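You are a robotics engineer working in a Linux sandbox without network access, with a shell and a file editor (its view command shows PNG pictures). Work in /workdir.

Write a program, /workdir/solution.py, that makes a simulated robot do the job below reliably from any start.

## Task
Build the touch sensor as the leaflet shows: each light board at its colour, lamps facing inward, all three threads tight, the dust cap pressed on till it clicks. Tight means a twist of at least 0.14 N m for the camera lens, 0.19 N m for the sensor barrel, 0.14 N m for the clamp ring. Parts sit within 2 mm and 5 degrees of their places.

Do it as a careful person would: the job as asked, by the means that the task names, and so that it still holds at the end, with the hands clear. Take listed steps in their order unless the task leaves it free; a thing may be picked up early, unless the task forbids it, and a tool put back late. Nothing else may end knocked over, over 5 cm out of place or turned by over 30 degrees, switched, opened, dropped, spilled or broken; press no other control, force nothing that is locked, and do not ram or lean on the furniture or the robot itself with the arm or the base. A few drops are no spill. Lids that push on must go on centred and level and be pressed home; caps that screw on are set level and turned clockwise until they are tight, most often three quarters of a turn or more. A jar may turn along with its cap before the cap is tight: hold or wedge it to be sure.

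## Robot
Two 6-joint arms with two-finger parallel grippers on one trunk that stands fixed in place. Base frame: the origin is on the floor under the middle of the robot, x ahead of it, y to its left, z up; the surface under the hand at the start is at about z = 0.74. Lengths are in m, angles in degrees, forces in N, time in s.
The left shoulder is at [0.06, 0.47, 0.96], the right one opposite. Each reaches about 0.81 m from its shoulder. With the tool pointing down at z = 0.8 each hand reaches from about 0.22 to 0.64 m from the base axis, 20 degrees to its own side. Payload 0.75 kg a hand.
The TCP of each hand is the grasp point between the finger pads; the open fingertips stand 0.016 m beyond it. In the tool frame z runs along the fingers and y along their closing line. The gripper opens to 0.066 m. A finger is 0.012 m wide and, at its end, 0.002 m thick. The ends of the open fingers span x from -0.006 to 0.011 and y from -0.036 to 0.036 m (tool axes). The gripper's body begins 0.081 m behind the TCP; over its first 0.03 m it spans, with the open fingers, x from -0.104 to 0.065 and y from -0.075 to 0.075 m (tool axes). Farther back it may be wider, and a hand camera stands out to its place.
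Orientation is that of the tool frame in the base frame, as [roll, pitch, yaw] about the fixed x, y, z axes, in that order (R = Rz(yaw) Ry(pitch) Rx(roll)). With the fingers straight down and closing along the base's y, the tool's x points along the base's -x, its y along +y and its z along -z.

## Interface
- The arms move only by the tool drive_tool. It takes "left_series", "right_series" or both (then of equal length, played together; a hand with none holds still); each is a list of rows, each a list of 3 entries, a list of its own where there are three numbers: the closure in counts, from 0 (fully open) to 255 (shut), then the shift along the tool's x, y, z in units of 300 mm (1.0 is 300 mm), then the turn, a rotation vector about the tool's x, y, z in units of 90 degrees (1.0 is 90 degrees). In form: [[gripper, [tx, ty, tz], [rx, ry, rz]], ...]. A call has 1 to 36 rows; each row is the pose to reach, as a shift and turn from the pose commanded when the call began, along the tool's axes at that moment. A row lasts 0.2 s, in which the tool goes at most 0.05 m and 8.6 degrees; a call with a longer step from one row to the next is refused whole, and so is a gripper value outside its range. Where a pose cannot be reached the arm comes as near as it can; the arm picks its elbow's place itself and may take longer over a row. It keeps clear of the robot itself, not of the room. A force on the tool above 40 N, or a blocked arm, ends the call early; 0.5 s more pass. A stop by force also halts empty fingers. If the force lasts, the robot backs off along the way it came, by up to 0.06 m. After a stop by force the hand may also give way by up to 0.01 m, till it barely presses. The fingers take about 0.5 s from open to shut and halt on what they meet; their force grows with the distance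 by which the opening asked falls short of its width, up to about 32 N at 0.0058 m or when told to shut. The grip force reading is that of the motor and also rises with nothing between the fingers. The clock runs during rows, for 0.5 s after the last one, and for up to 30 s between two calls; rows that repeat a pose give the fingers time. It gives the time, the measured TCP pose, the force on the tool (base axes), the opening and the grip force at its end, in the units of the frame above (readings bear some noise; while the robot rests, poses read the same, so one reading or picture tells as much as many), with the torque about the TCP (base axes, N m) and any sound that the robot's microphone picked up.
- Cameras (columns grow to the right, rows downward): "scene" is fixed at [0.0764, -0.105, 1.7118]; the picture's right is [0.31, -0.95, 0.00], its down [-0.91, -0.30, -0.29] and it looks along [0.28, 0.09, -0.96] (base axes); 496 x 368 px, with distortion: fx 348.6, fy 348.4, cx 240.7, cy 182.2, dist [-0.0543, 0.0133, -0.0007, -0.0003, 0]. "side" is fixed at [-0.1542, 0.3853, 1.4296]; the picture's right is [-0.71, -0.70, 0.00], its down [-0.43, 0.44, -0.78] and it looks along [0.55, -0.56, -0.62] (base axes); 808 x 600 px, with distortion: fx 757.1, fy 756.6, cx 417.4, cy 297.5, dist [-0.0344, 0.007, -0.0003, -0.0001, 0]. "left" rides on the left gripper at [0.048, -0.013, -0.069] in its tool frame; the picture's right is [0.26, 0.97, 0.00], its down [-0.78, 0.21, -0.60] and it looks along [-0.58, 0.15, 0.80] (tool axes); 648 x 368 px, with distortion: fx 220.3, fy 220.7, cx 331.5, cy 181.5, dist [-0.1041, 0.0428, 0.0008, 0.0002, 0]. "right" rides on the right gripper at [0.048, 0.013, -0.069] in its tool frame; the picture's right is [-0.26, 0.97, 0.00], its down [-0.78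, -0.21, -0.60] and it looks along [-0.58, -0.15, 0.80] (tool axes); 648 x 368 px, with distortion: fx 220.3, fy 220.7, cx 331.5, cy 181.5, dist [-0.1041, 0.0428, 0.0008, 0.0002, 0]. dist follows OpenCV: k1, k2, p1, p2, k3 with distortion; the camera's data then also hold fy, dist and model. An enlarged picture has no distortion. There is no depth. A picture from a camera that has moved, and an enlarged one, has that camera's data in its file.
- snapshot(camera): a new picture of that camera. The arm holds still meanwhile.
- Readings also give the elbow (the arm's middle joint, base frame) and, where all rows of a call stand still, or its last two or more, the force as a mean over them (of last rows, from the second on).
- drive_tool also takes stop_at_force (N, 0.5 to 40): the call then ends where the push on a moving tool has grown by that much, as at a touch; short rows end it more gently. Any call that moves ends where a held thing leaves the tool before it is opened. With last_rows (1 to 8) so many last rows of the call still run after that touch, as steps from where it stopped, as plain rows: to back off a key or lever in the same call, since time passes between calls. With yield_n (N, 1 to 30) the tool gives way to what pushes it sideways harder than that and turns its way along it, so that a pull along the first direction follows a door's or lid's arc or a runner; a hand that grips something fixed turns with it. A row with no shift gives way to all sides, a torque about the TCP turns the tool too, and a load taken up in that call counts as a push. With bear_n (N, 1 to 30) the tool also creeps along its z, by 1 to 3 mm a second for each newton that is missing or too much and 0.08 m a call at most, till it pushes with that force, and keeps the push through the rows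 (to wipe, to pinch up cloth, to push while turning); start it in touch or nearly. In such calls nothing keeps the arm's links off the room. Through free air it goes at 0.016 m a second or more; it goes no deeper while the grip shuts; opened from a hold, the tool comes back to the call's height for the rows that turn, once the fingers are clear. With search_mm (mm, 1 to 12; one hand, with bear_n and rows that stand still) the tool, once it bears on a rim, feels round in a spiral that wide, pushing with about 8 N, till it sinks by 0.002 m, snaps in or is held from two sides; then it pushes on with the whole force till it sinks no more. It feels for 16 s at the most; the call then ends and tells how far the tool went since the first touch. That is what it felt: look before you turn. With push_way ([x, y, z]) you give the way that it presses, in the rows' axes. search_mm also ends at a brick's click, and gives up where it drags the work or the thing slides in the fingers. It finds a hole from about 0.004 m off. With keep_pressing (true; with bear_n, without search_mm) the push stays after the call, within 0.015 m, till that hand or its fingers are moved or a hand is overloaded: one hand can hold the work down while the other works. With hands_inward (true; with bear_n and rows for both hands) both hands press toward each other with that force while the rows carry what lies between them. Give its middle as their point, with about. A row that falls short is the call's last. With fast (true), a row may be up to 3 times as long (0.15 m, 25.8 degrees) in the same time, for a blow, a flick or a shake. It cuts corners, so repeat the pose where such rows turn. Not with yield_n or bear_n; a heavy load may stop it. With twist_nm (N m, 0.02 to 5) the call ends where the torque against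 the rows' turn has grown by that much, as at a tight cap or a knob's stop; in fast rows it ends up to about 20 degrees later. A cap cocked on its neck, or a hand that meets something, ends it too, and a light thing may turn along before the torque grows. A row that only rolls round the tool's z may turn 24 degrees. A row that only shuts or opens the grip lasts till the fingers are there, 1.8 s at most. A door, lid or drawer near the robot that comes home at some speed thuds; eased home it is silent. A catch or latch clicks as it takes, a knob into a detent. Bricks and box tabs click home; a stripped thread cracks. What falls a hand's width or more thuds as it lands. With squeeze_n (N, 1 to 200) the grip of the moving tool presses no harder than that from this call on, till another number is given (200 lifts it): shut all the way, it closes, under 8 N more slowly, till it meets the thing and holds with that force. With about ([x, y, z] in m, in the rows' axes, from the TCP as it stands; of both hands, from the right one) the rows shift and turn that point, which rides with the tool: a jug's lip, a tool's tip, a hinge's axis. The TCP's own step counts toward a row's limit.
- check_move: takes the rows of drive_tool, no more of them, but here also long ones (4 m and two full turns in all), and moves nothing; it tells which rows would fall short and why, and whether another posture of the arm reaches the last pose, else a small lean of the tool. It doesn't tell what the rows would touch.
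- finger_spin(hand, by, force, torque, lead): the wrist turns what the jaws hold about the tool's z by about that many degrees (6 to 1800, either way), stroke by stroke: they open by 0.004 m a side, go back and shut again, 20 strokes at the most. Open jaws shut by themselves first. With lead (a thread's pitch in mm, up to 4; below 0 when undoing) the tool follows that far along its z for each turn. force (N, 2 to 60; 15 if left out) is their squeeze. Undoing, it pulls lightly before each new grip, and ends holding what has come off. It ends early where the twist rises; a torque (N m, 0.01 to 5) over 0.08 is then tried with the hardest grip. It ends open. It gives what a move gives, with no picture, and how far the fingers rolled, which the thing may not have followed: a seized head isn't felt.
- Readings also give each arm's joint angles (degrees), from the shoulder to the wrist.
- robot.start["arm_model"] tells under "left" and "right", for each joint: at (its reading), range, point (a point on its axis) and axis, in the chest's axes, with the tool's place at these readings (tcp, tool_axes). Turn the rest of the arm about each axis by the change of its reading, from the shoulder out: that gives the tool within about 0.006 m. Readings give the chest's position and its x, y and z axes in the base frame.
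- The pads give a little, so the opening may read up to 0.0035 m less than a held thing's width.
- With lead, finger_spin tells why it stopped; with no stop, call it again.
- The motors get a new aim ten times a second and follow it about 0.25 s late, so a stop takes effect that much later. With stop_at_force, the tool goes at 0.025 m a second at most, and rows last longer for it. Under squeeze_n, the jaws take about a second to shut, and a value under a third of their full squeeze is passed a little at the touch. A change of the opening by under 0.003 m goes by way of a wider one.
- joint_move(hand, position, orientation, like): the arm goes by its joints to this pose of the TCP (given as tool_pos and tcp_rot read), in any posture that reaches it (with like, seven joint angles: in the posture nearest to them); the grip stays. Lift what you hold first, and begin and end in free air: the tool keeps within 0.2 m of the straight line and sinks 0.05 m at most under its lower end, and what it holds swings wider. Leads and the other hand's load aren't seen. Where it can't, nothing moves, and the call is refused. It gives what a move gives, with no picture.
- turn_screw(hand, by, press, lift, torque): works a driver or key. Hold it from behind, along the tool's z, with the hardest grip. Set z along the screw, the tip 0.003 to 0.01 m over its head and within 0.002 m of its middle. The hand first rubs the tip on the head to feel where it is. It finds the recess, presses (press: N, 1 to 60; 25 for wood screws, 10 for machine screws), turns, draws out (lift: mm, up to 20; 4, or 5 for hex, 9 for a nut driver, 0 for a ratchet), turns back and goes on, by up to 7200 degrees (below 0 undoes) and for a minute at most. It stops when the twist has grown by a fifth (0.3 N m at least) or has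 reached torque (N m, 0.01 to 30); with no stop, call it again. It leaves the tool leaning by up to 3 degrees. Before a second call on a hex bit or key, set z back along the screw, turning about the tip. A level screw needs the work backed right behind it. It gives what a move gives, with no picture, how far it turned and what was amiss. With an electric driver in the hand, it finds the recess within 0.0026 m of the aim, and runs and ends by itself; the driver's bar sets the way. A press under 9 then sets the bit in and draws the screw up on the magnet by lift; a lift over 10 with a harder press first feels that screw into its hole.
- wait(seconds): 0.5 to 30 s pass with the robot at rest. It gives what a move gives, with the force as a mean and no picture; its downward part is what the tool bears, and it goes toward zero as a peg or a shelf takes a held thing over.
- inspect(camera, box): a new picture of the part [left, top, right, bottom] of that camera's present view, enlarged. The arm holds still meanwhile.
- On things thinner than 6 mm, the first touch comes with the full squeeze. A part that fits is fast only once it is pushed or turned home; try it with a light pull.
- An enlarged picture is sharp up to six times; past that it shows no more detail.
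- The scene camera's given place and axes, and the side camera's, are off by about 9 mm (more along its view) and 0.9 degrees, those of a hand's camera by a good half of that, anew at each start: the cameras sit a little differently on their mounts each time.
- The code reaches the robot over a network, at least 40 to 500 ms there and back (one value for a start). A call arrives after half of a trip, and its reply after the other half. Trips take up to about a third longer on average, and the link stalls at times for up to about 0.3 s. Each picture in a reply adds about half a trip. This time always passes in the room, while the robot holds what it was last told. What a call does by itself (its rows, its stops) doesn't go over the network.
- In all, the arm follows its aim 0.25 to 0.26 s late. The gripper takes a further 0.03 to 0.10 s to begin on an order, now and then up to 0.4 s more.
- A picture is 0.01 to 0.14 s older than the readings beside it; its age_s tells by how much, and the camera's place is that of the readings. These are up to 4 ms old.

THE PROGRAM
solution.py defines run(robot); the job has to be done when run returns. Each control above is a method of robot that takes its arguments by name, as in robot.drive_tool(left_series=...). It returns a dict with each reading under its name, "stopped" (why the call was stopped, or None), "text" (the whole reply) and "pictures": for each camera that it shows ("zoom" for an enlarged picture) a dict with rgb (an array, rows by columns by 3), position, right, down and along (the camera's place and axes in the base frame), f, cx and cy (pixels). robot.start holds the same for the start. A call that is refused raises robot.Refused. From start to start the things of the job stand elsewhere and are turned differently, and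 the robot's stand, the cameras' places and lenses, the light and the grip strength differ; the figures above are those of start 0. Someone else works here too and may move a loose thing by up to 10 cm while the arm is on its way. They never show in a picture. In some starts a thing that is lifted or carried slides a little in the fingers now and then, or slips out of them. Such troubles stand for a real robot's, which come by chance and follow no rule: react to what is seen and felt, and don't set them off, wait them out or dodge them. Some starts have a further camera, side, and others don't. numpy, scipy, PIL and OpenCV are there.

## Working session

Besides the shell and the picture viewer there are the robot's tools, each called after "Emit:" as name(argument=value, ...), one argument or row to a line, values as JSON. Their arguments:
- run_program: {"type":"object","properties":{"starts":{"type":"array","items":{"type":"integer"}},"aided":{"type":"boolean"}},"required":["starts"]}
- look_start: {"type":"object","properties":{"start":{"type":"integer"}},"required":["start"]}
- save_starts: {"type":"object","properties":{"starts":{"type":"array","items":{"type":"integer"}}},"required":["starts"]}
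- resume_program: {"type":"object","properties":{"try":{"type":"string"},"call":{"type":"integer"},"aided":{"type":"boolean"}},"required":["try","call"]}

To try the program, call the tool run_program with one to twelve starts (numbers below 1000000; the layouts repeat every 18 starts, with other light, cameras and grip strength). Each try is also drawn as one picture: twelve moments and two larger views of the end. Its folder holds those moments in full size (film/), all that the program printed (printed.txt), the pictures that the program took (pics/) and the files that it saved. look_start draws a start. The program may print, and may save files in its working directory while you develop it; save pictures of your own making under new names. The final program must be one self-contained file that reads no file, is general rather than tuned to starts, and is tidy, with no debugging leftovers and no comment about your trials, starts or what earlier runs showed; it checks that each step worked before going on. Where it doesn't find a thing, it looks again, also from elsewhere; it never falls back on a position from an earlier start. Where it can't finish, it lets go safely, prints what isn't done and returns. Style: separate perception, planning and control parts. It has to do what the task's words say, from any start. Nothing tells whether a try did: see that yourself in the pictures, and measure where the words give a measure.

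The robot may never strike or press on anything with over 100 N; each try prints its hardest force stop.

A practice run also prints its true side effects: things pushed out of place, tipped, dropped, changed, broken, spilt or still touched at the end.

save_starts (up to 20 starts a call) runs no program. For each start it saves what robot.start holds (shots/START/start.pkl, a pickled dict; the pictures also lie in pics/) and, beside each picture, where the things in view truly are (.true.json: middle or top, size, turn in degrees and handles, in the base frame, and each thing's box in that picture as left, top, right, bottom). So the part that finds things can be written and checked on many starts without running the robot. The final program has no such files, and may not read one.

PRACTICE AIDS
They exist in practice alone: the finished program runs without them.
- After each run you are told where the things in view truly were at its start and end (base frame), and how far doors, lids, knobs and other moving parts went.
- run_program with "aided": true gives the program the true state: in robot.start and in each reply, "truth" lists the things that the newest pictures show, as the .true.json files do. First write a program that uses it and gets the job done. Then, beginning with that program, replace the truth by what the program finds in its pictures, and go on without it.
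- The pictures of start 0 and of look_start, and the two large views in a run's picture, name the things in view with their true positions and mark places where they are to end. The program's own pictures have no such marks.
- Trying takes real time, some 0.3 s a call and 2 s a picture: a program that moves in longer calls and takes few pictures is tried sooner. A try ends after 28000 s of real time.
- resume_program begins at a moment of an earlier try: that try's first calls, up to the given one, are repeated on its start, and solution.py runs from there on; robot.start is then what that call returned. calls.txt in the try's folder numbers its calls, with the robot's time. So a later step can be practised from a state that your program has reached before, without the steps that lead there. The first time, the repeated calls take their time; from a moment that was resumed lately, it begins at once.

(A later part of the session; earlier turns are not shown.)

Emit:
run_program(
  starts=[7,10,12,13,14,15,16,17,20,21,22,23],
  aided=true,
)

```text
start 7: the program ran to its end; ended at 895 s after 385 calls; force stops 0; side effects: ts blue on the floor; picture: runs/068_start7/film.png
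truly, at the start (base frame, m): camera module middle [0.289, -0.011, 0.751], turned -9.0 degrees; diffuser ring middle [0.392, 0.147, 0.746], turned -115.0 degrees; red light board middle [0.342, 0.102, 0.76], turned -90.0 degrees; green light board middle [0.342, 0.198, 0.76], turned -90.0 degrees; blue light board middle [0.342, 0.15, 0.76], turned -90.0 degrees; clear window middle [0.509, 0.093, 0.746], turned 138.0 degrees; gel dome middle [0.377, -0.028, 0.749], turned 64.0 degrees; camera lens middle [0.3, -0.075, 0.746], turned -100.0 degrees; sensor barrel middle [0.285, -0.186, 0.761], turned 75.0 degrees; clamp ring middle [0.445, -0.158, 0.749], turned 75.0 degrees; dust cap middle [0.531, -0.05, 0.749], turned 79.0 degrees; tennis ball middle [0.523, 0.255, 0.777], turned -90.0 degrees; orange plug middle [0.444, 0.358, 0.746], turned -90.0 degrees; orange lead middle [0.346, 0.4, 0.743]; orange plug middle [0.444, 0.442, 0.746], turned -90.0 degrees; sensor leaflet middle [0.696, 0.092, 0.873], turned -82.0 degrees
truly, at the end (base frame, m): camera module middle [0.289, -0.011, 0.751], turned -9.0 degrees; diffuser ring middle [0.392, 0.147, 0.746], turned -115.0 degrees; red light board middle [0.342, 0.102, 0.76], turned -90.0 degrees; green light board middle [0.284, 0.039, 0.742], turned -60.0 degrees; blue light board middle [0.393, 0.025, 0.002], turned 43.0 degrees; clear window middle [0.509, 0.093, 0.746], turned 138.0 degrees; gel dome middle [0.377, -0.028, 0.749], turned 64.0 degrees; camera lens middle [0.3, -0.075, 0.746], turned -100.0 degrees; sensor barrel middle [0.285, -0.186, 0.761], turned 75.0 degrees; clamp ring middle [0.445, -0.158, 0.749], turned 75.0 degrees; dust cap middle [0.531, -0.05, 0.749], turned 79.0 degrees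; green lead middle [0.346, 0.543, 0.743]; green plug middle [0.445, 0.585, 0.747], turned -90.0 degrees; white plug middle [0.443, 0.645, 0.746], turned -90.0 degrees; green plug middle [0.445, 0.501, 0.747], turned -90.0 degrees; orange lead middle [0.346, 0.4, 0.743]
green dropped tilt 87 [0.739, 0.745]
blue dropped tilt 90 [0.0, 0.004]
Trouble: the fingers are held up on their way down.
Trouble: the fingers are held up on their way down.
Trouble: the fingers are held up on their way down.
Trouble: the fingers are held up on their way down.
green FAILED 87 [0.739, 0.745] 125 calls
Trouble: the blue light board is not found.
Trouble: the blue light board is not found.
Trouble: the blue light board is not found.
Trouble: the blue light board is not found.
blue FAILED 90 [0.0, 0.004] 177 calls
real 1403 s, cpu 149 s, sim 895 s, 385 calls

start 10: the program ran to its end; ended at 723 s after 341 calls; force stops 0; side effects: none; picture: runs/068_start10/film.png
truly, at the start (base frame, m): camera module middle [0.569, 0.166, 0.751], turned -42.0 degrees; diffuser ring middle [0.558, 0.213, 0.746], turned 165.0 degrees; red light board middle [0.442, 0.152, 0.76], turned -90.0 degrees; green light board middle [0.442, 0.248, 0.76], turned -90.0 degrees; blue light board middle [0.442, 0.2, 0.76], turned -90.0 degrees; clear window middle [0.389, 0.218, 0.746], turned 24.0 degrees; gel dome middle [0.5, -0.119, 0.749], turned 177.0 degrees; camera lens middle [0.653, 0.165, 0.746], turned -101.0 degrees; sensor barrel middle [0.453, 0.338, 0.761], turned -147.0 degrees; clamp ring middle [0.449, 0.03, 0.749], turned -171.0 degrees; dust cap middle [0.649, -0.126, 0.749], turned -92.0 degrees; orange lead middle [0.446, 0.45, 0.743]; orange plug middle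 [0.544, 0.408, 0.746], turned -90.0 degrees; tennis ball middle [0.623, 0.305, 0.777], turned -90.0 degrees; orange plug middle [0.544, 0.492, 0.746], turned -90.0 degrees; green lead middle [0.446, 0.593, 0.743]
truly, at the end (base frame, m): camera module middle [0.569, 0.166, 0.751], turned -42.0 degrees; diffuser ring middle [0.558, 0.213, 0.746], turned 165.0 degrees; red light board middle [0.565, 0.05, 0.773], turned -90.0 degrees; green light board middle [0.532, 0.121, 0.742], turned 25.0 degrees; blue light board middle [0.442, 0.2, 0.76], turned -90.0 degrees; clear window middle [0.389, 0.218, 0.746], turned 24.0 degrees; gel dome middle [0.5, -0.119, 0.749], turned 177.0 degrees; camera lens middle [0.653, 0.165, 0.746], turned -101.0 degrees; sensor barrel middle [0.453, 0.338, 0.761], turned -147.0 degrees; clamp ring middle [0.449, 0.03, 0.749], turned -171.0 degrees; dust cap middle [0.649, -0.126, 0.749], turned -92.0 degrees; green lead middle [0.446, 0.593, 0.743]; orange lead middle [0.446, 0.45, 0.743]; green plug middle [0.545, 0.635, 0.747], turned -90.0 degrees; green plug middle [0.545, 0.551, 0.747], turned -90.0 degrees; white plug middle [0.544, 0.695, 0.746], turned -90.0 degrees
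green dropped tilt 90 [0.74, 0.744]
red dropped tilt 3 [0.74, 0.769]
Trouble: the fingers are held up on their way down.
Trouble: the fingers are held up on their way down.
Trouble: the fingers are held up on their way down.
Trouble: the green light board is not where it was.
green FAILED 90 [0.74, 0.744] 58 calls
Trouble: the red light board is not in the fingers.
Trouble: the fingers did not close on the red light board.
red OK 0 [0.758, 0.787] 198 calls
real 1239 s, cpu 151 s, sim 723 s, 341 calls

start 12: the program ran to its end; ended at 1240 s after 423 calls; force stops 0; side effects: none; picture: runs/068_start12/film.png
truly, at the start (base frame, m): camera module middle [0.34, -0.23, 0.751], turned -179.0 degrees; diffuser ring middle [0.326, 0.006, 0.746], turned 76.0 degrees; red light board middle [0.342, 0.102, 0.76], turned -90.0 degrees; green light board middle [0.342, 0.198, 0.76], turned -90.0 degrees; blue light board middle [0.342, 0.15, 0.76], turned -90.0 degrees; clear window middle [0.397, -0.186, 0.746], turned -31.0 degrees; gel dome middle [0.289, -0.168, 0.749], turned 80.0 degrees; camera lens middle [0.541, -0.126, 0.746], turned -13.0 degrees; sensor barrel middle [0.482, 0.146, 0.761], turned 87.0 degrees; clamp ring middle [0.389, -0.079, 0.749], turned 92.0 degrees; dust cap middle [0.482, -0.226, 0.749], turned 153.0 degrees; tennis ball middle [0.523, 0.255, 0.777], turned -90.0 degrees; orange plug middle [0.444, 0.358, 0.746], turned -90.0 degrees; orange lead middle [0.346, 0.4, 0.743]; orange plug middle [0.444, 0.442, 0.746], turned -90.0 degrees; sensor leaflet middle [0.684, -0.013, 0.873], turned -87.0 degrees
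truly, at the end (base frame, m): camera module middle [0.34, -0.23, 0.751], turned -179.0 degrees; diffuser ring middle [0.326, 0.006, 0.746], turned 76.0 degrees; red light board middle [0.342, 0.102, 0.76], turned -90.0 degrees; green light board middle [0.295, -0.081, 0.742], turned -64.0 degrees; blue light board middle [0.277, 0.039, 0.742], turned 116.0 degrees; clear window middle [0.397, -0.186, 0.746], turned -31.0 degrees; gel dome middle [0.289, -0.168, 0.749], turned 80.0 degrees; camera lens middle [0.541, -0.126, 0.746], turned -13.0 degrees; sensor barrel middle [0.482, 0.146, 0.761], turned 87.0 degrees; clamp ring middle [0.389, -0.079, 0.749], turned 92.0 degrees; dust cap middle [0.482, -0.226, 0.749], turned 153.0 degrees; green lead middle [0.346, 0.543, 0.743]; green plug middle [0.445, 0.585, 0.747], turned -90.0 degrees; white plug middle [0.444, 0.645, 0.746], turned -90.0 degrees; green plug middle [0.445, 0.501, 0.747], turned -90.0 degrees; orange lead middle [0.346, 0.4, 0.743]
blue dropped tilt 87 [0.739, 0.745]
green dropped tilt 90 [0.74, 0.756]
Trouble: the fingers are held up on their way down.
Trouble: the fingers are held up on their way down.
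Trouble: the blue light board is not where it was.
Trouble: the fingers are held up on their way down.
blue FAILED 90 [0.74, 0.744] 182 calls
Trouble: the fingers are held up on their way down.
Trouble: the fingers are held up on their way down.
Trouble: the fingers are held up on their way down.
Trouble: the green light board is not where it was.
green FAILED 87 [0.739, 0.745] 153 calls
real 1782 s, cpu 143 s, sim 1240 s, 423 calls

start 13: the program ran to its end; ended at 1155 s after 363 calls; force stops 0; side effects: none; picture: runs/068_start13/film.png
truly, at the start (base frame, m): camera module middle [0.418, 0.291, 0.751], turned 172.0 degrees; diffuser ring middle [0.314, -0.004, 0.746], turned -42.0 degrees; red light board middle [0.342, 0.102, 0.76], turned -90.0 degrees; green light board middle [0.342, 0.198, 0.76], turned -90.0 degrees; blue light board middle [0.342, 0.15, 0.76], turned -90.0 degrees; clear window middle [0.519, -0.026, 0.746], turned -25.0 degrees; gel dome middle [0.454, -0.113, 0.749], turned 53.0 degrees; camera lens middle [0.348, -0.183, 0.746], turned 113.0 degrees; sensor barrel middle [0.412, 0.181, 0.761], turned 38.0 degrees; clamp ring middle [0.369, -0.117, 0.749], turned 113.0 degrees; dust cap middle [0.404, -0.198, 0.749], turned 5.0 degrees; tennis ball middle [0.523, 0.255, 0.777], turned -90.0 degrees; orange plug middle [0.444, 0.358, 0.746], turned -90.0 degrees; orange lead middle [0.346, 0.4, 0.743]
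truly, at the end (base frame, m): camera module middle [0.418, 0.291, 0.751], turned 172.0 degrees; diffuser ring middle [0.314, -0.001, 0.746], turned -43.0 degrees; red light board middle [0.386, -0.043, 0.742], turned -179.0 degrees; green light board middle [0.342, 0.198, 0.76], turned -90.0 degrees; blue light board middle [0.314, -0.03, 0.742], turned 92.0 degrees; clear window middle [0.519, -0.026, 0.746], turned -25.0 degrees; gel dome middle [0.454, -0.113, 0.749], turned 53.0 degrees; camera lens middle [0.348, -0.183, 0.746], turned 113.0 degrees; sensor barrel middle [0.412, 0.181, 0.761], turned 38.0 degrees; clamp ring middle [0.369, -0.117, 0.749], turned 113.0 degrees; dust cap middle [0.404, -0.198, 0.749], turned 5.0 degrees; tennis ball middle [0.523, 0.255, 0.777], turned -90.0 degrees; orange plug middle [0.444, 0.358, 0.746], turned -90.0 degrees; orange lead middle [0.346, 0.4, 0.743]; orange plug middle [0.444, 0.442, 0.746], turned -90.0 degrees; sensor leaflet middle [0.699, 0.042, 0.873], turned -96.0 degrees
blue dropped tilt 90 [0.74, 0.744]
red dropped tilt 87 [0.739, 0.745]
Trouble: the blue light board is not in the fingers.
@ slope + d]
             ~~~~~~~~~^^^^^^^^^^^^^^^^^^^^^^^^^^^^^^^
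                        for d in np.arange(-levels, levels + 1) * 2 * depth / max(levels, 1)]) @ axes.T
                        ^^^^^^^^^^^^^^^^^^^^^^^^^^^^^^^^^^^^^^^^^^^^^^^^^^^^^^^^^^^^^^^^^^^^^^
    return _nx.concatenate(arrs, 0, dtype=dtype, casting=casting)
           ~~~~~~~~~~~~~~~^^^^^^^^^^^^^^^^^^^^^^^^^^^^^^^^^^^^^^^
ValueError: need at least one array to concatenate

real 1770 s, cpu 159 s, sim 1155 s, 363 calls

start 14: the program ran to its end; ended at 933 s after 421 calls; force stops 0; side effects: none; picture: runs/068_start14/film.png
truly, at the start (base frame, m): camera module middle [0.355, -0.108, 0.751], turned -12.0 degrees; diffuser ring middle [0.55, 0.249, 0.746], turned 172.0 degrees; red light board middle [0.392, 0.202, 0.76], turned -90.0 degrees; green light board middle [0.392, 0.298, 0.76], turned -90.0 degrees; blue light board middle [0.392, 0.25, 0.76], turned -90.0 degrees; clear window middle [0.476, 0.283, 0.746], turned -157.0 degrees; gel dome middle [0.505, -0.14, 0.749], turned 92.0 degrees; camera lens middle [0.463, 0.211, 0.746], turned 133.0 degrees; sensor barrel middle [0.562, 0.177, 0.761], turned -6.0 degrees; clamp ring middle [0.523, -0.061, 0.749], turned -59.0 degrees; dust cap middle [0.568, 0.084, 0.749], turned -65.0 degrees; tennis ball middle [0.573, 0.355, 0.777], turned -90.0 degrees; orange plug middle [0.494, 0.458, 0.746], turned -90.0 degrees; orange lead middle [0.396, 0.5, 0.743]; orange plug middle [0.494, 0.542, 0.746], turned -90.0 degrees; sensor leaflet middle [0.743, 0.097, 0.873], turned -83.0 degrees
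truly, at the end (base frame, m): camera module middle [0.355, -0.108, 0.751], turned -12.0 degrees; diffuser ring middle [0.55, 0.249, 0.746], turned 172.0 degrees; red light board middle [0.515, 0.1, 0.773], turned -90.0 degrees; green light board middle [0.392, 0.298, 0.76], turned -90.0 degrees; blue light board middle [0.489, 0.086, 0.773], turned 151.0 degrees; clear window middle [0.476, 0.283, 0.746], turned -157.0 degrees; gel dome middle [0.505, -0.14, 0.749], turned 92.0 degrees; camera lens middle [0.463, 0.211, 0.746], turned 133.0 degrees; sensor barrel middle [0.562, 0.177, 0.761], turned -6.0 degrees; clamp ring middle [0.523, -0.061, 0.749], turned -59.0 degrees; dust cap middle [0.568, 0.084, 0.749], turned -65.0 degrees; green lead middle [0.396, 0.643, 0.743]; orange lead middle [0.396, 0.5, 0.743]; green plug middle [0.495, 0.601, 0.747], turned -90.0 degrees; orange plug middle [0.494, 0.542, 0.746], turned -90.0 degrees; green plug middle [0.495, 0.685, 0.747], turned -90.0 degrees
blue dropped tilt 90 [0.74, 0.756]
red dropped tilt 90 [0.748, 0.764]
blue OK 0 [0.758, 0.787] 86 calls
Trouble: the fingers are held up on their way down.
red OK 0 [0.758, 0.787] 251 calls
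real 1607 s, cpu 162 s, sim 933 s, 421 calls

start 15: the program ran to its end; ended at 3105 s after 885 calls; force stops 1, the hardest at 40 N; side effects: ts green on the floor; picture: runs/068_start15/film.png
truly, at the start (base frame, m): camera module middle [0.345, -0.119, 0.751], turned 123.0 degrees; diffuser ring middle [0.29, 0.017, 0.746], turned -93.0 degrees; red light board middle [0.342, 0.102, 0.76], turned -90.0 degrees; green light board middle [0.342, 0.198, 0.76], turned -90.0 degrees; blue light board middle [0.342, 0.15, 0.76], turned -90.0 degrees; clear window middle [0.362, -0.001, 0.746], turned 11.0 degrees; gel dome middle [0.373, -0.193, 0.749], turned 127.0 degrees; camera lens middle [0.331, -0.063, 0.746], turned -42.0 degrees; sensor barrel middle [0.342, 0.294, 0.761], turned -47.0 degrees; clamp ring middle [0.393, 0.097, 0.749], turned 174.0 degrees; dust cap middle [0.412, -0.096, 0.749], turned -173.0 degrees; tennis ball middle [0.523, 0.255, 0.777], turned -90.0 degrees; orange plug middle [0.444, 0.358, 0.746], turned -90.0 degrees; orange lead middle [0.346, 0.4, 0.743]; orange plug middle [0.444, 0.442, 0.746], turned -90.0 degrees; green plug middle [0.445, 0.501, 0.747], turned -90.0 degrees
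truly, at the end (base frame, m): camera module middle [0.345, -0.119, 0.751], turned 123.0 degrees; diffuser ring middle [0.29, 0.017, 0.746], turned -93.0 degrees; red light board middle [0.283, -0.036, 0.742], turned -118.0 degrees; green light board middle [0.363, 0.456, 0.002], turned -128.0 degrees; blue light board middle [0.342, 0.15, 0.76], turned -90.0 degrees; clear window middle [0.364, -0.002, 0.746], turned 9.0 degrees; gel dome middle [0.373, -0.193, 0.749], turned 127.0 degrees; camera lens middle [0.331, -0.063, 0.746], turned -42.0 degrees; sensor barrel middle [0.342, 0.294, 0.761], turned -47.0 degrees; clamp ring middle [0.393, 0.097, 0.749], turned 174.0 degrees; dust cap middle [0.412, -0.096, 0.749], turned -173.0 degrees; green lead middle [0.346, 0.543, 0.743]; green plug middle [0.445, 0.585, 0.747], turned -90.0 degrees; white plug middle [0.444, 0.645, 0.746], turned -90.0 degrees; green plug middle [0.445, 0.501, 0.747], turned -90.0 degrees; orange plug middle [0.444, 0.442, 0.746], turned -90.0 degrees
green dropped tilt 87 [0.739, 0.745]
red dropped tilt 90 [0.748, 0.752]
Trouble: the green light board is not where it was set down.
Trouble: the green light board is not where it was set down.
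Trouble: the green light board is not found.
Trouble: the green light board is not found.
green FAILED 90 [0.0, 0.004] 425 calls
Trouble: the red light board is not where it was set down.
Trouble: the fingers are held up on their way down.
Trouble: the fingers are held up on their way down.
Trouble: the fingers are held up on their way down.
red FAILED 87 [0.739, 0.745] 368 calls
real 4464 s, cpu 205 s, sim 3105 s, 885 calls

start 16: the program ran to its end; ended at 604 s after 262 calls; force stops 0; side effects: none; picture: runs/068_start16/film.png
truly, at the start (base frame, m): camera module middle [0.541, -0.106, 0.751], turned -142.0 degrees; diffuser ring middle [0.358, 0.043, 0.746], turned -58.0 degrees; red light board middle [0.342, 0.102, 0.76], turned -90.0 degrees; green light board middle [0.342, 0.198, 0.76], turned -90.0 degrees; blue light board middle [0.342, 0.15, 0.76], turned -90.0 degrees; clear window middle [0.53, -0.208, 0.746], turned -29.0 degrees; gel dome middle [0.392, 0.176, 0.749], turned 144.0 degrees; camera lens middle [0.413, -0.063, 0.746], turned 147.0 degrees; sensor barrel middle [0.461, 0.081, 0.761], turned 11.0 degrees; clamp ring middle [0.327, -0.128, 0.749], turned 46.0 degrees; dust cap middle [0.434, -0.115, 0.749], turned -176.0 degrees; tennis ball middle [0.523, 0.255, 0.777], turned -90.0 degrees; orange plug middle [0.444, 0.358, 0.746], turned -90.0 degrees; orange lead middle [0.346, 0.4, 0.743]; orange plug middle [0.444, 0.442, 0.746], turned -90.0 degrees; green plug middle [0.445, 0.501, 0.747], turned -90.0 degrees
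truly, at the end (base frame, m): camera module middle [0.541, -0.106, 0.751], turned -142.0 degrees; diffuser ring middle [0.359, 0.042, 0.746], turned -58.0 degrees; red light board middle [0.342, 0.102, 0.76], turned -90.0 degrees; green light board middle [0.429, 0.063, 0.746], turned 28.0 degrees; blue light board middle [0.44, -0.014, 0.772], turned 150.0 degrees; clear window middle [0.53, -0.208, 0.746], turned -29.0 degrees; gel dome middle [0.392, 0.176, 0.749], turned 144.0 degrees; camera lens middle [0.413, -0.063, 0.746], turned 147.0 degrees; sensor barrel middle [0.461, 0.081, 0.761], turned 11.0 degrees; clamp ring middle [0.327, -0.128, 0.749], turned 46.0 degrees; dust cap middle [0.434, -0.115, 0.749], turned -176.0 degrees; green lead middle [0.346, 0.543, 0.743]; green plug middle [0.445, 0.585, 0.747], turned -90.0 degrees; white plug middle [0.444, 0.645, 0.746], turned -90.0 degrees; green plug middle [0.445, 0.501, 0.747], turned -90.0 degrees; orange lead middle [0.346, 0.4, 0.743]
green dropped tilt 73 [0.739, 0.754]
blue dropped tilt 90 [0.74, 0.744]
Trouble: no hand can take the green light board to its place.
Trouble: no hand can take the green light board to its place.
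Trouble: no hand can take the green light board to its place.
Trouble: no hand can take the green light board to its place.
green FAILED 73 [0.739, 0.754] 83 calls
blue OK 0 [0.758, 0.787] 92 calls
real 1124 s, cpu 210 s, sim 604 s, 262 calls

start 17: the program ran to its end; ended at 2126 s after 819 calls; force stops 1, the hardest at 40 N; side effects: none; picture: runs/068_start17/film.png
truly, at the start (base frame, m): camera module middle [0.42, -0.082, 0.751], turned 21.0 degrees; diffuser ring middle [0.442, 0.227, 0.746], turned 12.0 degrees; red light board middle [0.342, 0.102, 0.76], turned -90.0 degrees; green light board middle [0.342, 0.198, 0.76], turned -90.0 degrees; blue light board middle [0.342, 0.15, 0.76], turned -90.0 degrees; clear window middle [0.306, 0.019, 0.746], turned -156.0 degrees; gel dome middle [0.318, -0.139, 0.749], turned -44.0 degrees; camera lens middle [0.515, -0.112, 0.746], turned -93.0 degrees; sensor barrel middle [0.519, 0.101, 0.761], turned -41.0 degrees; clamp ring middle [0.409, -0.208, 0.749], turned -150.0 degrees; dust cap middle [0.531, -0.161, 0.749], turned 179.0 degrees; tennis ball middle [0.523, 0.255, 0.777], turned -90.0 degrees; orange plug middle [0.444, 0.358, 0.746], turned -90.0 degrees; orange lead middle [0.346, 0.4, 0.743]; sensor leaflet middle [0.707, 0.051, 0.873], turned -81.0 degrees; orange plug middle [0.444, 0.442, 0.746], turned -90.0 degrees
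truly, at the end (base frame, m): camera module middle [0.42, -0.082, 0.751], turned 21.0 degrees; diffuser ring middle [0.442, 0.227, 0.746], turned 12.0 degrees; red light board middle [0.354, -0.092, 0.742], turned 113.0 degrees; green light board middle [0.342, 0.198, 0.76], turned -90.0 degrees; blue light board middle [0.439, -0.014, 0.773], turned 149.0 degrees; clear window middle [0.306, 0.019, 0.746], turned -156.0 degrees; gel dome middle [0.332, -0.137, 0.749], turned -59.0 degrees; camera lens middle [0.515, -0.112, 0.746], turned -93.0 degrees; sensor barrel middle [0.519, 0.101, 0.761], turned -41.0 degrees; clamp ring middle [0.409, -0.208, 0.749], turned -150.0 degrees; dust cap middle [0.531, -0.161, 0.749], turned 179.0 degrees; green lead middle [0.346, 0.543, 0.743]; green plug middle [0.445, 0.585, 0.747], turned -90.0 degrees; green plug middle [0.445, 0.501, 0.747], turned -90.0 degrees; white plug middle [0.444, 0.645, 0.746], turned -90.0 degrees; orange lead middle [0.346, 0.4, 0.743]
red dropped tilt 87 [0.739, 0.745]
blue dropped tilt 107 [0.74, 0.764]
Trouble: the red light board is not where it was set down.
Trouble: it found no way there; nothing moved.
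Trouble: it found no way there; nothing moved.
Trouble: it found no way there; nothing moved.
red FAILED 90 [0.74, 0.744] 403 calls
blue OK 0 [0.758, 0.787] 332 calls
real 3163 s, cpu 154 s, sim 2126 s, 816 calls

start 20: the program ran to its end; ended at 1267 s after 432 calls; force stops 7, the hardest at 40 N; side effects: none; picture: runs/068_start20/film.png
truly, at the start (base frame, m): camera module middle [0.535, 0.13, 0.751], turned 159.0 degrees; diffuser ring middle [0.509, 0.004, 0.746], turned -34.0 degrees; red light board middle [0.342, 0.102, 0.76], turned -90.0 degrees; green light board middle [0.342, 0.198, 0.76], turned -90.0 degrees; blue light board middle [0.342, 0.15, 0.76], turned -90.0 degrees; clear window middle [0.469, 0.089, 0.746], turned 138.0 degrees; gel dome middle [0.35, -0.166, 0.749], turned -79.0 degrees; camera lens middle [0.357, -0.246, 0.746], turned 56.0 degrees; sensor barrel middle [0.415, 0.283, 0.761], turned 161.0 degrees; clamp ring middle [0.343, -0.08, 0.749], turned 136.0 degrees; dust cap middle [0.441, -0.187, 0.749], turned 31.0 degrees; tennis ball middle [0.523, 0.255, 0.777], turned -90.0 degrees; orange plug middle [0.444, 0.358, 0.746], turned -90.0 degrees; orange lead middle [0.346, 0.4, 0.743]; orange plug middle [0.444, 0.442, 0.746], turned -90.0 degrees; green plug middle [0.445, 0.501, 0.747], turned -90.0 degrees
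truly, at the end (base frame, m): camera module middle [0.535, 0.13, 0.751], turned 159.0 degrees; diffuser ring middle [0.509, 0.004, 0.746], turned -34.0 degrees; red light board middle [0.384, 0.004, 0.742], turned 39.0 degrees; green light board middle [0.305, -0.025, 0.742], turned 113.0 degrees; blue light board middle [0.342, 0.15, 0.76], turned -90.0 degrees; clear window middle [0.465, 0.095, 0.746], turned 157.0 degrees; gel dome middle [0.35, -0.166, 0.749], turned -79.0 degrees; camera lens middle [0.357, -0.246, 0.746], turned 56.0 degrees; sensor barrel middle [0.415, 0.283, 0.761], turned 161.0 degrees; clamp ring middle [0.343, -0.08, 0.749], turned 136.0 degrees; dust cap middle [0.441, -0.187, 0.749], turned 31.0 degrees; green lead middle [0.346, 0.543, 0.743]; green plug middle [0.445, 0.585, 0.747], turned -90.0 degrees; white plug middle [0.444, 0.645, 0.746], turned -90.0 degrees; green plug middle [0.445, 0.501, 0.747], turned -90.0 degrees; orange lead middle [0.346, 0.4, 0.743]
red dropped tilt 87 [0.739, 0.745]
green dropped tilt 90 [0.748, 0.756]
Trouble: the fingers are held up on their way down.
Trouble: the fingers are held up on their way down.
Trouble: the fingers are held up on their way down.
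Trouble: the fingers are held up on their way down.
red FAILED 87 [0.739, 0.745] 69 calls
Trouble: the fingers did not close on the green light board.
Trouble: the fingers are held up on their way down.
Trouble: the green light board is not where it was.
Trouble: the fingers are held up on their way down.
green FAILED 90 [0.74, 0.744] 275 calls
real 2192 s, cpu 281 s, sim 1267 s, 432 calls

start 21: the program ran to its end; ended at 1761 s after 554 calls; force stops 0; side effects: none; picture: runs/068_start21/film.png
truly, at the start (base frame, m): camera module middle [0.312, 0.018, 0.751], turned -84.0 degrees; diffuser ring middle [0.509, -0.05, 0.746], turned -82.0 degrees; red light board middle [0.342, 0.102, 0.76], turned -90.0 degrees; green light board middle [0.342, 0.198, 0.76], turned -90.0 degrees; blue light board middle [0.342, 0.15, 0.76], turned -90.0 degrees; clear window middle [0.437, -0.136, 0.746], turned -98.0 degrees; gel dome middle [0.522, -0.202, 0.749], turned -61.0 degrees; camera lens middle [0.283, -0.085, 0.746], turned 77.0 degrees; sensor barrel middle [0.456, 0.158, 0.761], turned 99.0 degrees; clamp ring middle [0.304, -0.229, 0.749], turned 3.0 degrees; dust cap middle [0.445, -0.211, 0.749], turned -176.0 degrees; tennis ball middle [0.523, 0.255, 0.777], turned -90.0 degrees; orange plug middle [0.444, 0.358, 0.746], turned -90.0 degrees; orange lead middle [0.346, 0.4, 0.743]; orange plug middle [0.444, 0.442, 0.746], turned -90.0 degrees; sensor leaflet middle [0.709, 0.031, 0.873], turned -90.0 degrees
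truly, at the end (base frame, m): camera module middle [0.309, 0.018, 0.751], turned -81.0 degrees; diffuser ring middle [0.509, -0.05, 0.746], turned -82.0 degrees; red light board middle [0.284, -0.032, 0.742], turned -123.0 degrees; green light board middle [0.342, 0.198, 0.76], turned -90.0 degrees; blue light board middle [0.439, -0.015, 0.773], turned 150.0 degrees; clear window middle [0.438, -0.136, 0.746], turned -98.0 degrees; gel dome middle [0.522, -0.202, 0.749], turned -61.0 degrees; camera lens middle [0.283, -0.085, 0.746], turned 77.0 degrees; sensor barrel middle [0.456, 0.158, 0.761], turned 99.0 degrees; clamp ring middle [0.304, -0.229, 0.749], turned 3.0 degrees; dust cap middle [0.424, -0.233, 0.749], turned -179.0 degrees; green lead middle [0.346, 0.543, 0.743]; green plug middle [0.445, 0.585, 0.747], turned -90.0 degrees; white plug middle [0.444, 0.645, 0.746], turned -90.0 degrees; green plug middle [0.445, 0.501, 0.747], turned -90.0 degrees; orange lead middle [0.346, 0.4, 0.743]
red dropped tilt 87 [0.739, 0.745]
blue dropped tilt 90 [0.74, 0.756]
Trouble: the fingers are held up on their way down.
Trouble: the fingers are held up on their way down.
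Trouble: the fingers are held up on their way down.
Trouble: the fingers are held up on their way down.
red FAILED 87 [0.739, 0.745] 128 calls
Trouble: the blue light board is not where it was set down.
blue OK 0 [0.758, 0.787] 341 calls
real 2595 s, cpu 150 s, sim 1760 s, 554 calls

start 22: the program ran to its end; ended at 486 s after 235 calls; force stops 0; side effects: none; picture: runs/068_start22/film.png
truly, at the start (base frame, m): camera module middle [0.615, 0.112, 0.751], turned 30.0 degrees; diffuser ring middle [0.522, 0.096, 0.746], turned -144.0 degrees; red light board middle [0.442, 0.102, 0.76], turned -90.0 degrees; green light board middle [0.442, 0.198, 0.76], turned -90.0 degrees; blue light board middle [0.442, 0.15, 0.76], turned -90.0 degrees; clear window middle [0.399, -0.222, 0.746], turned 9.0 degrees; gel dome middle [0.583, -0.205, 0.749], turned -76.0 degrees; camera lens middle [0.549, 0.206, 0.746], turned -63.0 degrees; sensor barrel middle [0.372, 0.164, 0.761], turned -130.0 degrees; clamp ring middle [0.523, -0.089, 0.749], turned -49.0 degrees; dust cap middle [0.474, -0.2, 0.749], turned -40.0 degrees; orange lead middle [0.446, 0.4, 0.743]; tennis ball middle [0.623, 0.255, 0.777], turned -90.0 degrees; orange plug middle [0.544, 0.358, 0.746], turned -90.0 degrees
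truly, at the end (base frame, m): camera module middle [0.615, 0.112, 0.751], turned 30.0 degrees; diffuser ring middle [0.522, 0.096, 0.746], turned -144.0 degrees; red light board middle [0.565, 0.0, 0.772], turned -90.0 degrees; green light board middle [0.442, 0.198, 0.76], turned -90.0 degrees; blue light board middle [0.539, -0.014, 0.772], turned 151.0 degrees; clear window middle [0.399, -0.222, 0.746], turned 9.0 degrees; gel dome middle [0.583, -0.205, 0.749], turned -76.0 degrees; camera lens middle [0.549, 0.206, 0.746], turned -63.0 degrees; sensor barrel middle [0.372, 0.164, 0.761], turned -130.0 degrees; clamp ring middle [0.523, -0.089, 0.749], turned -49.0 degrees; dust cap middle [0.474, -0.2, 0.749], turned -40.0 degrees; green lead middle [0.446, 0.543, 0.743]; green plug middle [0.545, 0.585, 0.747], turned -90.0 degrees; white plug middle [0.543, 0.645, 0.746], turned -90.0 degrees; orange lead middle [0.446, 0.4, 0.743]; green plug middle [0.545, 0.501, 0.747], turned -90.0 degrees
blue dropped tilt 0 [0.74, 0.769]
red dropped tilt 0 [0.748, 0.777]
blue OK 0 [0.758, 0.787] 62 calls
red OK 0 [0.758, 0.787] 88 calls
real 750 s, cpu 43 s, sim 486 s, 235 calls

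start 23: the program ran to its end; ended at 725 s after 398 calls; force stops 0; side effects: none; picture: runs/068_start23/film.png
truly, at the start (base frame, m): camera module middle [0.55, -0.078, 0.751], turned -170.0 degrees; diffuser ring middle [0.354, 0.313, 0.746], turned -58.0 degrees; red light board middle [0.342, 0.102, 0.76], turned -90.0 degrees; green light board middle [0.342, 0.198, 0.76], turned -90.0 degrees; blue light board middle [0.342, 0.15, 0.76], turned -90.0 degrees; clear window middle [0.306, 0.013, 0.746], turned -130.0 degrees; gel dome middle [0.312, -0.22, 0.749], turned 73.0 degrees; camera lens middle [0.505, 0.119, 0.746], turned -81.0 degrees; sensor barrel middle [0.42, 0.087, 0.761], turned -151.0 degrees; clamp ring middle [0.315, -0.097, 0.749], turned 52.0 degrees; dust cap middle [0.454, -0.116, 0.749], turned 7.0 degrees; tennis ball middle [0.523, 0.255, 0.777], turned -90.0 degrees; white cloth tray middle [0.508, -0.425, 0.757], turned -90.0 degrees
truly, at the end (base frame, m): camera module middle [0.55, -0.078, 0.751], turned -170.0 degrees; diffuser ring middle [0.354, 0.313, 0.746], turned -58.0 degrees; red light board middle [0.465, 0.0, 0.772], turned -90.0 degrees; green light board middle [0.416, 0.08, 0.742], turned 39.0 degrees; blue light board middle [0.342, 0.15, 0.76], turned -90.0 degrees; clear window middle [0.306, 0.013, 0.746], turned -130.0 degrees; gel dome middle [0.312, -0.22, 0.749], turned 73.0 degrees; camera lens middle [0.505, 0.119, 0.746], turned -81.0 degrees; sensor barrel middle [0.42, 0.087, 0.761], turned -151.0 degrees; clamp ring middle [0.368, -0.113, 0.749], turned 53.0 degrees; dust cap middle [0.454, -0.116, 0.749], turned 7.0 degrees; green lead middle [0.346, 0.543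, 0.743]; white plug middle [0.444, 0.645, 0.746], turned -90.0 degrees; orange lead middle [0.346, 0.4, 0.743]; orange plug middle [0.444, 0.442, 0.746], turned -90.0 degrees; orange plug middle [0.444, 0.358, 0.746], turned -90.0 degrees
red dropped tilt 90 [0.74, 0.744]
green dropped tilt 90 [0.74, 0.744]
red OK 0 [0.758, 0.787] 94 calls
Trouble: the green light board is not found.
Trouble: the green light board is not found.
Trouble: the green light board is not found.
Trouble: the green light board is not found.
green FAILED 90 [0.74, 0.744] 219 calls
real 1283 s, cpu 114 s, sim 725 s, 398 calls
```

```bash
cd /workdir; for s in 7 10 12 20; do echo == $s; grep -vE "see#.*(base|fingers)|travel#|found |slot |errors|KEEP" runs/068_start$s/out.txt | sed -n '9,42p' | cut -c1-170; done
```

```text
== 7
  fallen green 67 ('[-19.5 124.6   1.3]', '[10.  -0.1  0.8]')
  FALLEN TRUTH [432. 111.] z [-1.  5.] yaw 15.0 tilt 87 [428.3 132.8 742.4] tilt 86
PLACE green light board l89 c4.6 az180 lo17 ah1 dr0 [-152.5   46.7    2.7] [1. 0. 0.] t 212
   see#102 green light board 0.66 82 [-0.3  0.5  0.7][-0.2 -0.1  0.2]
   see#103 green light board 0.73 82 [ 0.2 -0.3 -0.2][0.3 0.1 0. ]
  at grip [-2.  -0.2  1.4][0.  0.7 0.7]
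  gripped 15.1 19.1
   see#115 green light board held 0.67 57 [ 0.9  0.2 -0.5][-0.   2.   0.3]
   put back [ 1.  -0.6  1.4][ 0.  -0.1 -0.1]
  fallen green 90 ('[-151.3   46.     0.9]', '[10.  -0.2  0.8]')
  FALLEN TRUTH [284.  39.] z [-1.  5.] yaw -60.0 tilt 87 [281.2  59.4 742.1] tilt 85
PLACE green light board l-45 c1.7 az-1 lo14 ah2 dr0 [-165.1   39.5    0. ] [ 0. -0.  1.] t 307
   see#141 green light board 0.69 82 [-0.7 -0.1  0.5][0.5 0.4 0.7]
   see#142 green light board 0.69 82 [-0.   0.2 -0.1][0.5 0.3 0.1]
Trouble: the fingers are held up on their way down.
PLACE green light board l55 c1.3 az-180 lo14 ah-2 dr0 [-165.1   39.5    0. ] [ 0. -0.  1.] t 339
   see#155 green light board 0.75 83 [ 0.7 -0.  -0. ][-0.  -0.  -0.4]
   see#156 green light board 0.68 83 [ 0.1 -0.  -0.1][-0. -0.  0.]
Trouble: the fingers are held up on their way down.
PLACE green light board l-45 c2.2 az0 lo14 ah2 dr0 [-165.1   39.5    0. ] [ 0. -0.  1.] t 398
   see#170 green light board 0.81 43 [-0.3  0.1  0.1][0.  0.  0.2]
   see#171 green light board 0.86 45 [-0.3 -0.2  0.5][0.1 0.1 0.2]
Trouble: the fingers are held up on their way down.
PLACE green light board l55 c2.1 az-180 lo14 ah-2 dr0 [-165.1   39.5   -0. ] [ 0. -0.  1.] t 489
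   see#190 green light board 0.74 84 [ 0.6  0.4 -0.1][-0.  -0.  -0.4]
   see#191 green light board 0.73 84 [ 0.   0.  -0.1][-0.  -0.   0.1]
Trouble: the fingers are held up on their way down.
  fallen blue 0 False
   see#244 blue light board 0.17 81 [-0.6  0.4 -5.4][-0.6 -1.5  0.3]
   see#247 blue light board 0.34 72 [-0.3 -0.2 -1.6][-4.3  1.5 -2.3]
   see#250 blue light board 0.15 80 [-0.9 -0.4 -0. ][-1.4  1.9  0.9]
Trouble: the blue light board is not found.
  fallen blue 0 False
   see#288 blue light board 0.18 83 [-0.2  1.1 -3.4][-1.2 -1.7  0.9]
== 10
  fallen green 104 ('[-25.2  73.    1. ]', '[-10.    0.    0.2]')
  FALLEN TRUTH [510. 128.] z [0. 4.] yaw 68.0 tilt 90 [499.2 126.8 741.3] tilt 89
PLACE green light board l59 c6.9 az-0 lo13 ah-3 dr0 [-138.4   32.6    0. ] [-0. -0.  1.] t 202
   see#104 green light board 0.86 113 [ 0.  -0.1  0.6][-0.2  0.3 -0.3]
   see#105 green light board 0.82 113 [ 0.  -0.  -0.1][-0.3  0.3  0. ]
Trouble: the fingers are held up on their way down.
PLACE green light board l-38 c7.3 az179 lo14 ah4 dr0 [-138.4   32.6    0. ] [-0. -0.  1.] t 240
   see#117 green light board 0.70 112 [ 2.1 -1.8 -0.1][ 0.5 -0.3 -0.4]
   see#118 green light board 0.71 112 [-0.1 -0.   0. ][ 0.1 -0.   0. ]
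Trouble: the fingers are held up on their way down.
PLACE green light board l59 c7.8 az-0 lo13 ah-3 dr0 [-138.4   32.6    0. ] [-0. -0.  1.] t 270
   see#128 green light board 0.78 113 [ 4.1 -1.6 -0.1][-0.  -0.  -4.6]
   see#129 green light board 0.73 113 [ 0.  0. -0.][-0.1 -0.  -0. ]
Trouble: the fingers are held up on their way down.
PLACE green light board l59 c8.9 az-0 lo13 ah-3 dr0 [-138.4   32.6    0. ] [-0. -0.  1.] t 301
   see#139 green light board 0.17 112 [-0.7 -8.5  0.9][-0.  -0.   2.5]
Trouble: the green light board is not where it was.
  fallen red 87 ('[-57.2  84.8   1.8]', '[-10.    0.2   0.1]')
  FALLEN TRUTH [498. 122.] z [0. 4.] yaw -152.0 tilt 90 [487.6 120.4 742. ] tilt 89
PLACE red light board l86 c6.5 az-1 lo17 ah-1 dr0 [-125.8   39.8    1.6] [-1. -0. -0.] t 341
   see#163 red light board 0.78 107 [0.1 0.2 0.3][-0.  -0.   0.1]
   see#164 red light board 0.81 107 [-0.   0.1  0.1][ 0.  -0.   0.1]
  at grip [-0.7  1.2  2.4][ 0.2 -1.9  0.8]
  gripped 18.2 17.7
Trouble: the red light board is not in the fingers.
  fallen red 85 ('[-53.5  89.2   1.6]', '[-10.    0.1   0.2]')
  FALLEN TRUTH [501. 126.] z [0. 4.] yaw -153.0 tilt 90 [490.8 124.5 741.9] tilt 89
PLACE red light board l-76 c7.1 az179 lo18 ah1 dr0 [-125.8   39.8    1.5] [-1. -0.  0.] t 424
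   see#202 red light board 0.64 113 [ 0.2  0.2 -0.1][-0.5  0.1  0.5]
   see#203 red light board 0.60 113 [ 0.  -0.1  0.1][-0.7  0.3 -0.1]
  at grip [-0.8  2.   3.3][-0.2 -0.6  0.5]
  gripped 12.5 17.6
Trouble: the fingers did not close on the red light board.
  fallen red 86 ('[-49.7  90.9   1.6]', '[-10.    0.1   0.2]')
== 12
  fallen blue 103 ('[-47.5  65.5   1.7]', '[10.  -0.1  0.8]')
  FALLEN TRUTH [386.  66.] z [-1.  5.] yaw -91.0 tilt 87 [390.9  61.7 743. ] tilt 85
PLACE blue light board l60 c3.0 az179 lo13 ah-1 dr0 [-152.6   43.     0. ] [-0.  0.  1.] t 228
   see#107 blue light board 0.85 83 [ 0.   0.1 -0.4][-0.3  0.1 -0.1]
   see#108 blue light board 0.81 83 [-0.  -0.1 -0.1][-0.4  0.1  0. ]
  at grip [-1.3 -2.  -0.6][-0.1  0.   0.2]
  gripped 15.2 19.3
   see#124 blue light board held 0.75 58 [1.8 0.3 0.7][-0.1 -2.1  0.3]
   see#133 blue light board held 0.85 57 [ 0. -0. -0.][ 0.  -0.4  0.2]
   see#138 blue light board held 0.82 58 [-0.   0.1  0. ][-0.1 -0.   0. ]
   see#150 blue light board held 0.78 59 [-0.   0.1  0.1][-1.3 -0.1 -0.9]
   see#161 blue light board held 0.81 58 [-0. -0. -0.][-0.2  0.  -0.1]
   see#173 blue light board held 0.77 59 [-0. -0.  0.][-0.1 -0.1 -0.2]
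   put back [-1.4  4.5 29.9][-1.9  0.3 -0. ]
  fallen blue 98 ('[-157.5   44.5    0.8]', '[-10.    0.5   0.3]')
  FALLEN TRUTH [277.  39.] z [0. 4.] yaw 116.0 tilt 90 [281.9  35.6 741.2] tilt 88
PLACE blue light board l-48 c2.2 az177 lo14 ah3 dr0 [-131.3  -56.8   -0. ] [ 0. -0.  1.] t 552
   see#200 blue light board 0.74 48 [-0.7 -0.   0.1][0.2 0.4 0.4]
   see#201 blue light board 0.68 49 [-0.1 -0.1  0.2][0.4 0.5 0.1]
Trouble: the fingers are held up on their way down.
PLACE blue light board l58 c2.2 az-2 lo13 ah-2 dr0 [-131.3  -56.8   -0. ] [ 0. -0.  1.] t 639
   see#219 blue light board 0.89 114 [0.6 0.3 0. ][-0.  -0.  -0.2]
   see#220 blue light board 0.87 114 [-0.  0. -0.][-0. -0.  0.]
Trouble: the fingers are held up on their way down.
PLACE blue light board l-48 c2.6 az178 lo14 ah3 dr0 [-131.3  -56.8   -0. ] [ 0. -0.  1.] t 681
   see#230 blue light board 0.00 0 [0. 0. 0.][0. 0. 0.]
Trouble: the blue light board is not where it was.
  fallen blue 117 ('[-157.8   44.3    1. ]', '[-10.    0.2   0.3]')
  FALLEN TRUTH [277.  39.] z [0. 4.] yaw 116.0 tilt 90 [281.6  35.4 741.3] tilt 88
PLACE blue light board l58 c3.3 az-1 lo13 ah-3 dr0 [-131.3  -56.8   -0. ] [-0.  0.  1.] t 736
   see#254 blue light board 0.88 114 [-0.   0.4  0.2][-0.   0.   0.3]
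   see#255 blue light board 0.83 114 [-0.  -0.   0.1][-0.  0.  0.]
Trouble: the fingers are held up on their way down.
  fallen green 85 ('[-19.2  89.    7. ]', '[-0. 10.  0.]')
== 20
  fallen red 68 ('[-74.2  15.3   2.3]', '[10.   0.   0.7]')
  FALLEN TRUTH [384.   4.] z [-1.  5.] yaw 39.0 tilt 87 [380.3   7.3 743.3] tilt 86
PLACE red light board l69 c13.1 az-180 lo20 ah-1 dr0 [-92.5  44.4   2.7] [ 1. -0.  0.] t 201
   see#106 red light board 0.90 83 [ 0.1  0.5 -0.1][0. 0. 0.]
   see#107 red light board 0.74 83 [ 0.1 -0.2 -0.1][0.1 0.  0.1]
Trouble: the fingers are held up on their way down.
PLACE red light board r61 c14.5 az-180 lo13 ah-2 dr0 [-105.    37.1    0. ] [0. 0. 1.] t 244
   see#118 red light board 0.81 83 [ 1.2 -0.5 -0.2][-0.  -0.  -0.1]
   see#119 red light board 0.75 83 [ 0.  -0.1 -0.1][-0. -0. -0.]
Trouble: the fingers are held up on their way down.
PLACE red light board r61 c17.3 az180 lo13 ah-2 dr0 [-105.    37.1    0. ] [0. 0. 1.] t 306
   see#131 red light board 0.78 83 [-0.  -0.2 -0.2][-0.   0.  -0.1]
   see#132 red light board 0.73 83 [-0.  -0.1 -0.1][-0.4 -0.   0.1]
Trouble: the fingers are held up on their way down.
PLACE red light board r61 c20.0 az-180 lo13 ah-1 dr0 [-105.    37.1    0. ] [0. 0. 1.] t 354
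   see#145 red light board 0.79 83 [-0.1  0.3 -0.2][-0.  0.  0.]
   see#146 red light board 0.78 83 [0.  0.  0.2][-0. -0. -0.]
Trouble: the fingers are held up on their way down.
  fallen green 103 ('[13.9 50.9 11.7]', '[-9.7  2.5  0.2]')
  FALLEN TRUTH [475.  58.] z [ 8. 16.] yaw -59.0 tilt 90 [471.3  62.2 752. ] tilt 89
PLACE green light board l66 c22.5 az-14 lo20 ah-0 dr6 [-51.8  84.1   7.5] [-1.  0.  0.] t 426
   see#176 green light board 0.82 106 [ 0.1 -0.2 -0. ][-0.   0.  -0.3]
   see#177 green light board 0.75 106 [0.  0.1 0.1][-0.  0. -0.]
  at grip [-1.4 -1.8  1.2][ 0.2 -0.9 -1.2]
  gripped 3.2 33.1
Trouble: the fingers did not close on the green light board.
  fallen green 55 ('[11.3 52.9  8. ]', '[-0.1 10.   0.2]')
  FALLEN TRUTH [473.  59.] z [ 0. 16.] yaw 114.0 tilt 90 [469.2  63.1 748.2] tilt 89
PLACE green light board l-66 c10.3 az90 lo20 ah-2 dr0 [-92.5  44.4   8. ] [-0.  1. -0.] t 505
   see#213 green light board 0.71 88 [ 0.1  0.1 -0.1][ 0.  0. -1.]
   see#214 green light board 0.73 86 [-0.   0.   0.2][-0.   0.4 -0.1]
  at grip [ 1.7 -0.5  0.5][0.1 0.2 0.5]
  gripped 3.5 20.5
   see#226 green light board held 0.86 51 [0.2 0.6 2.6][-3.8  3.1 -2.4]
```

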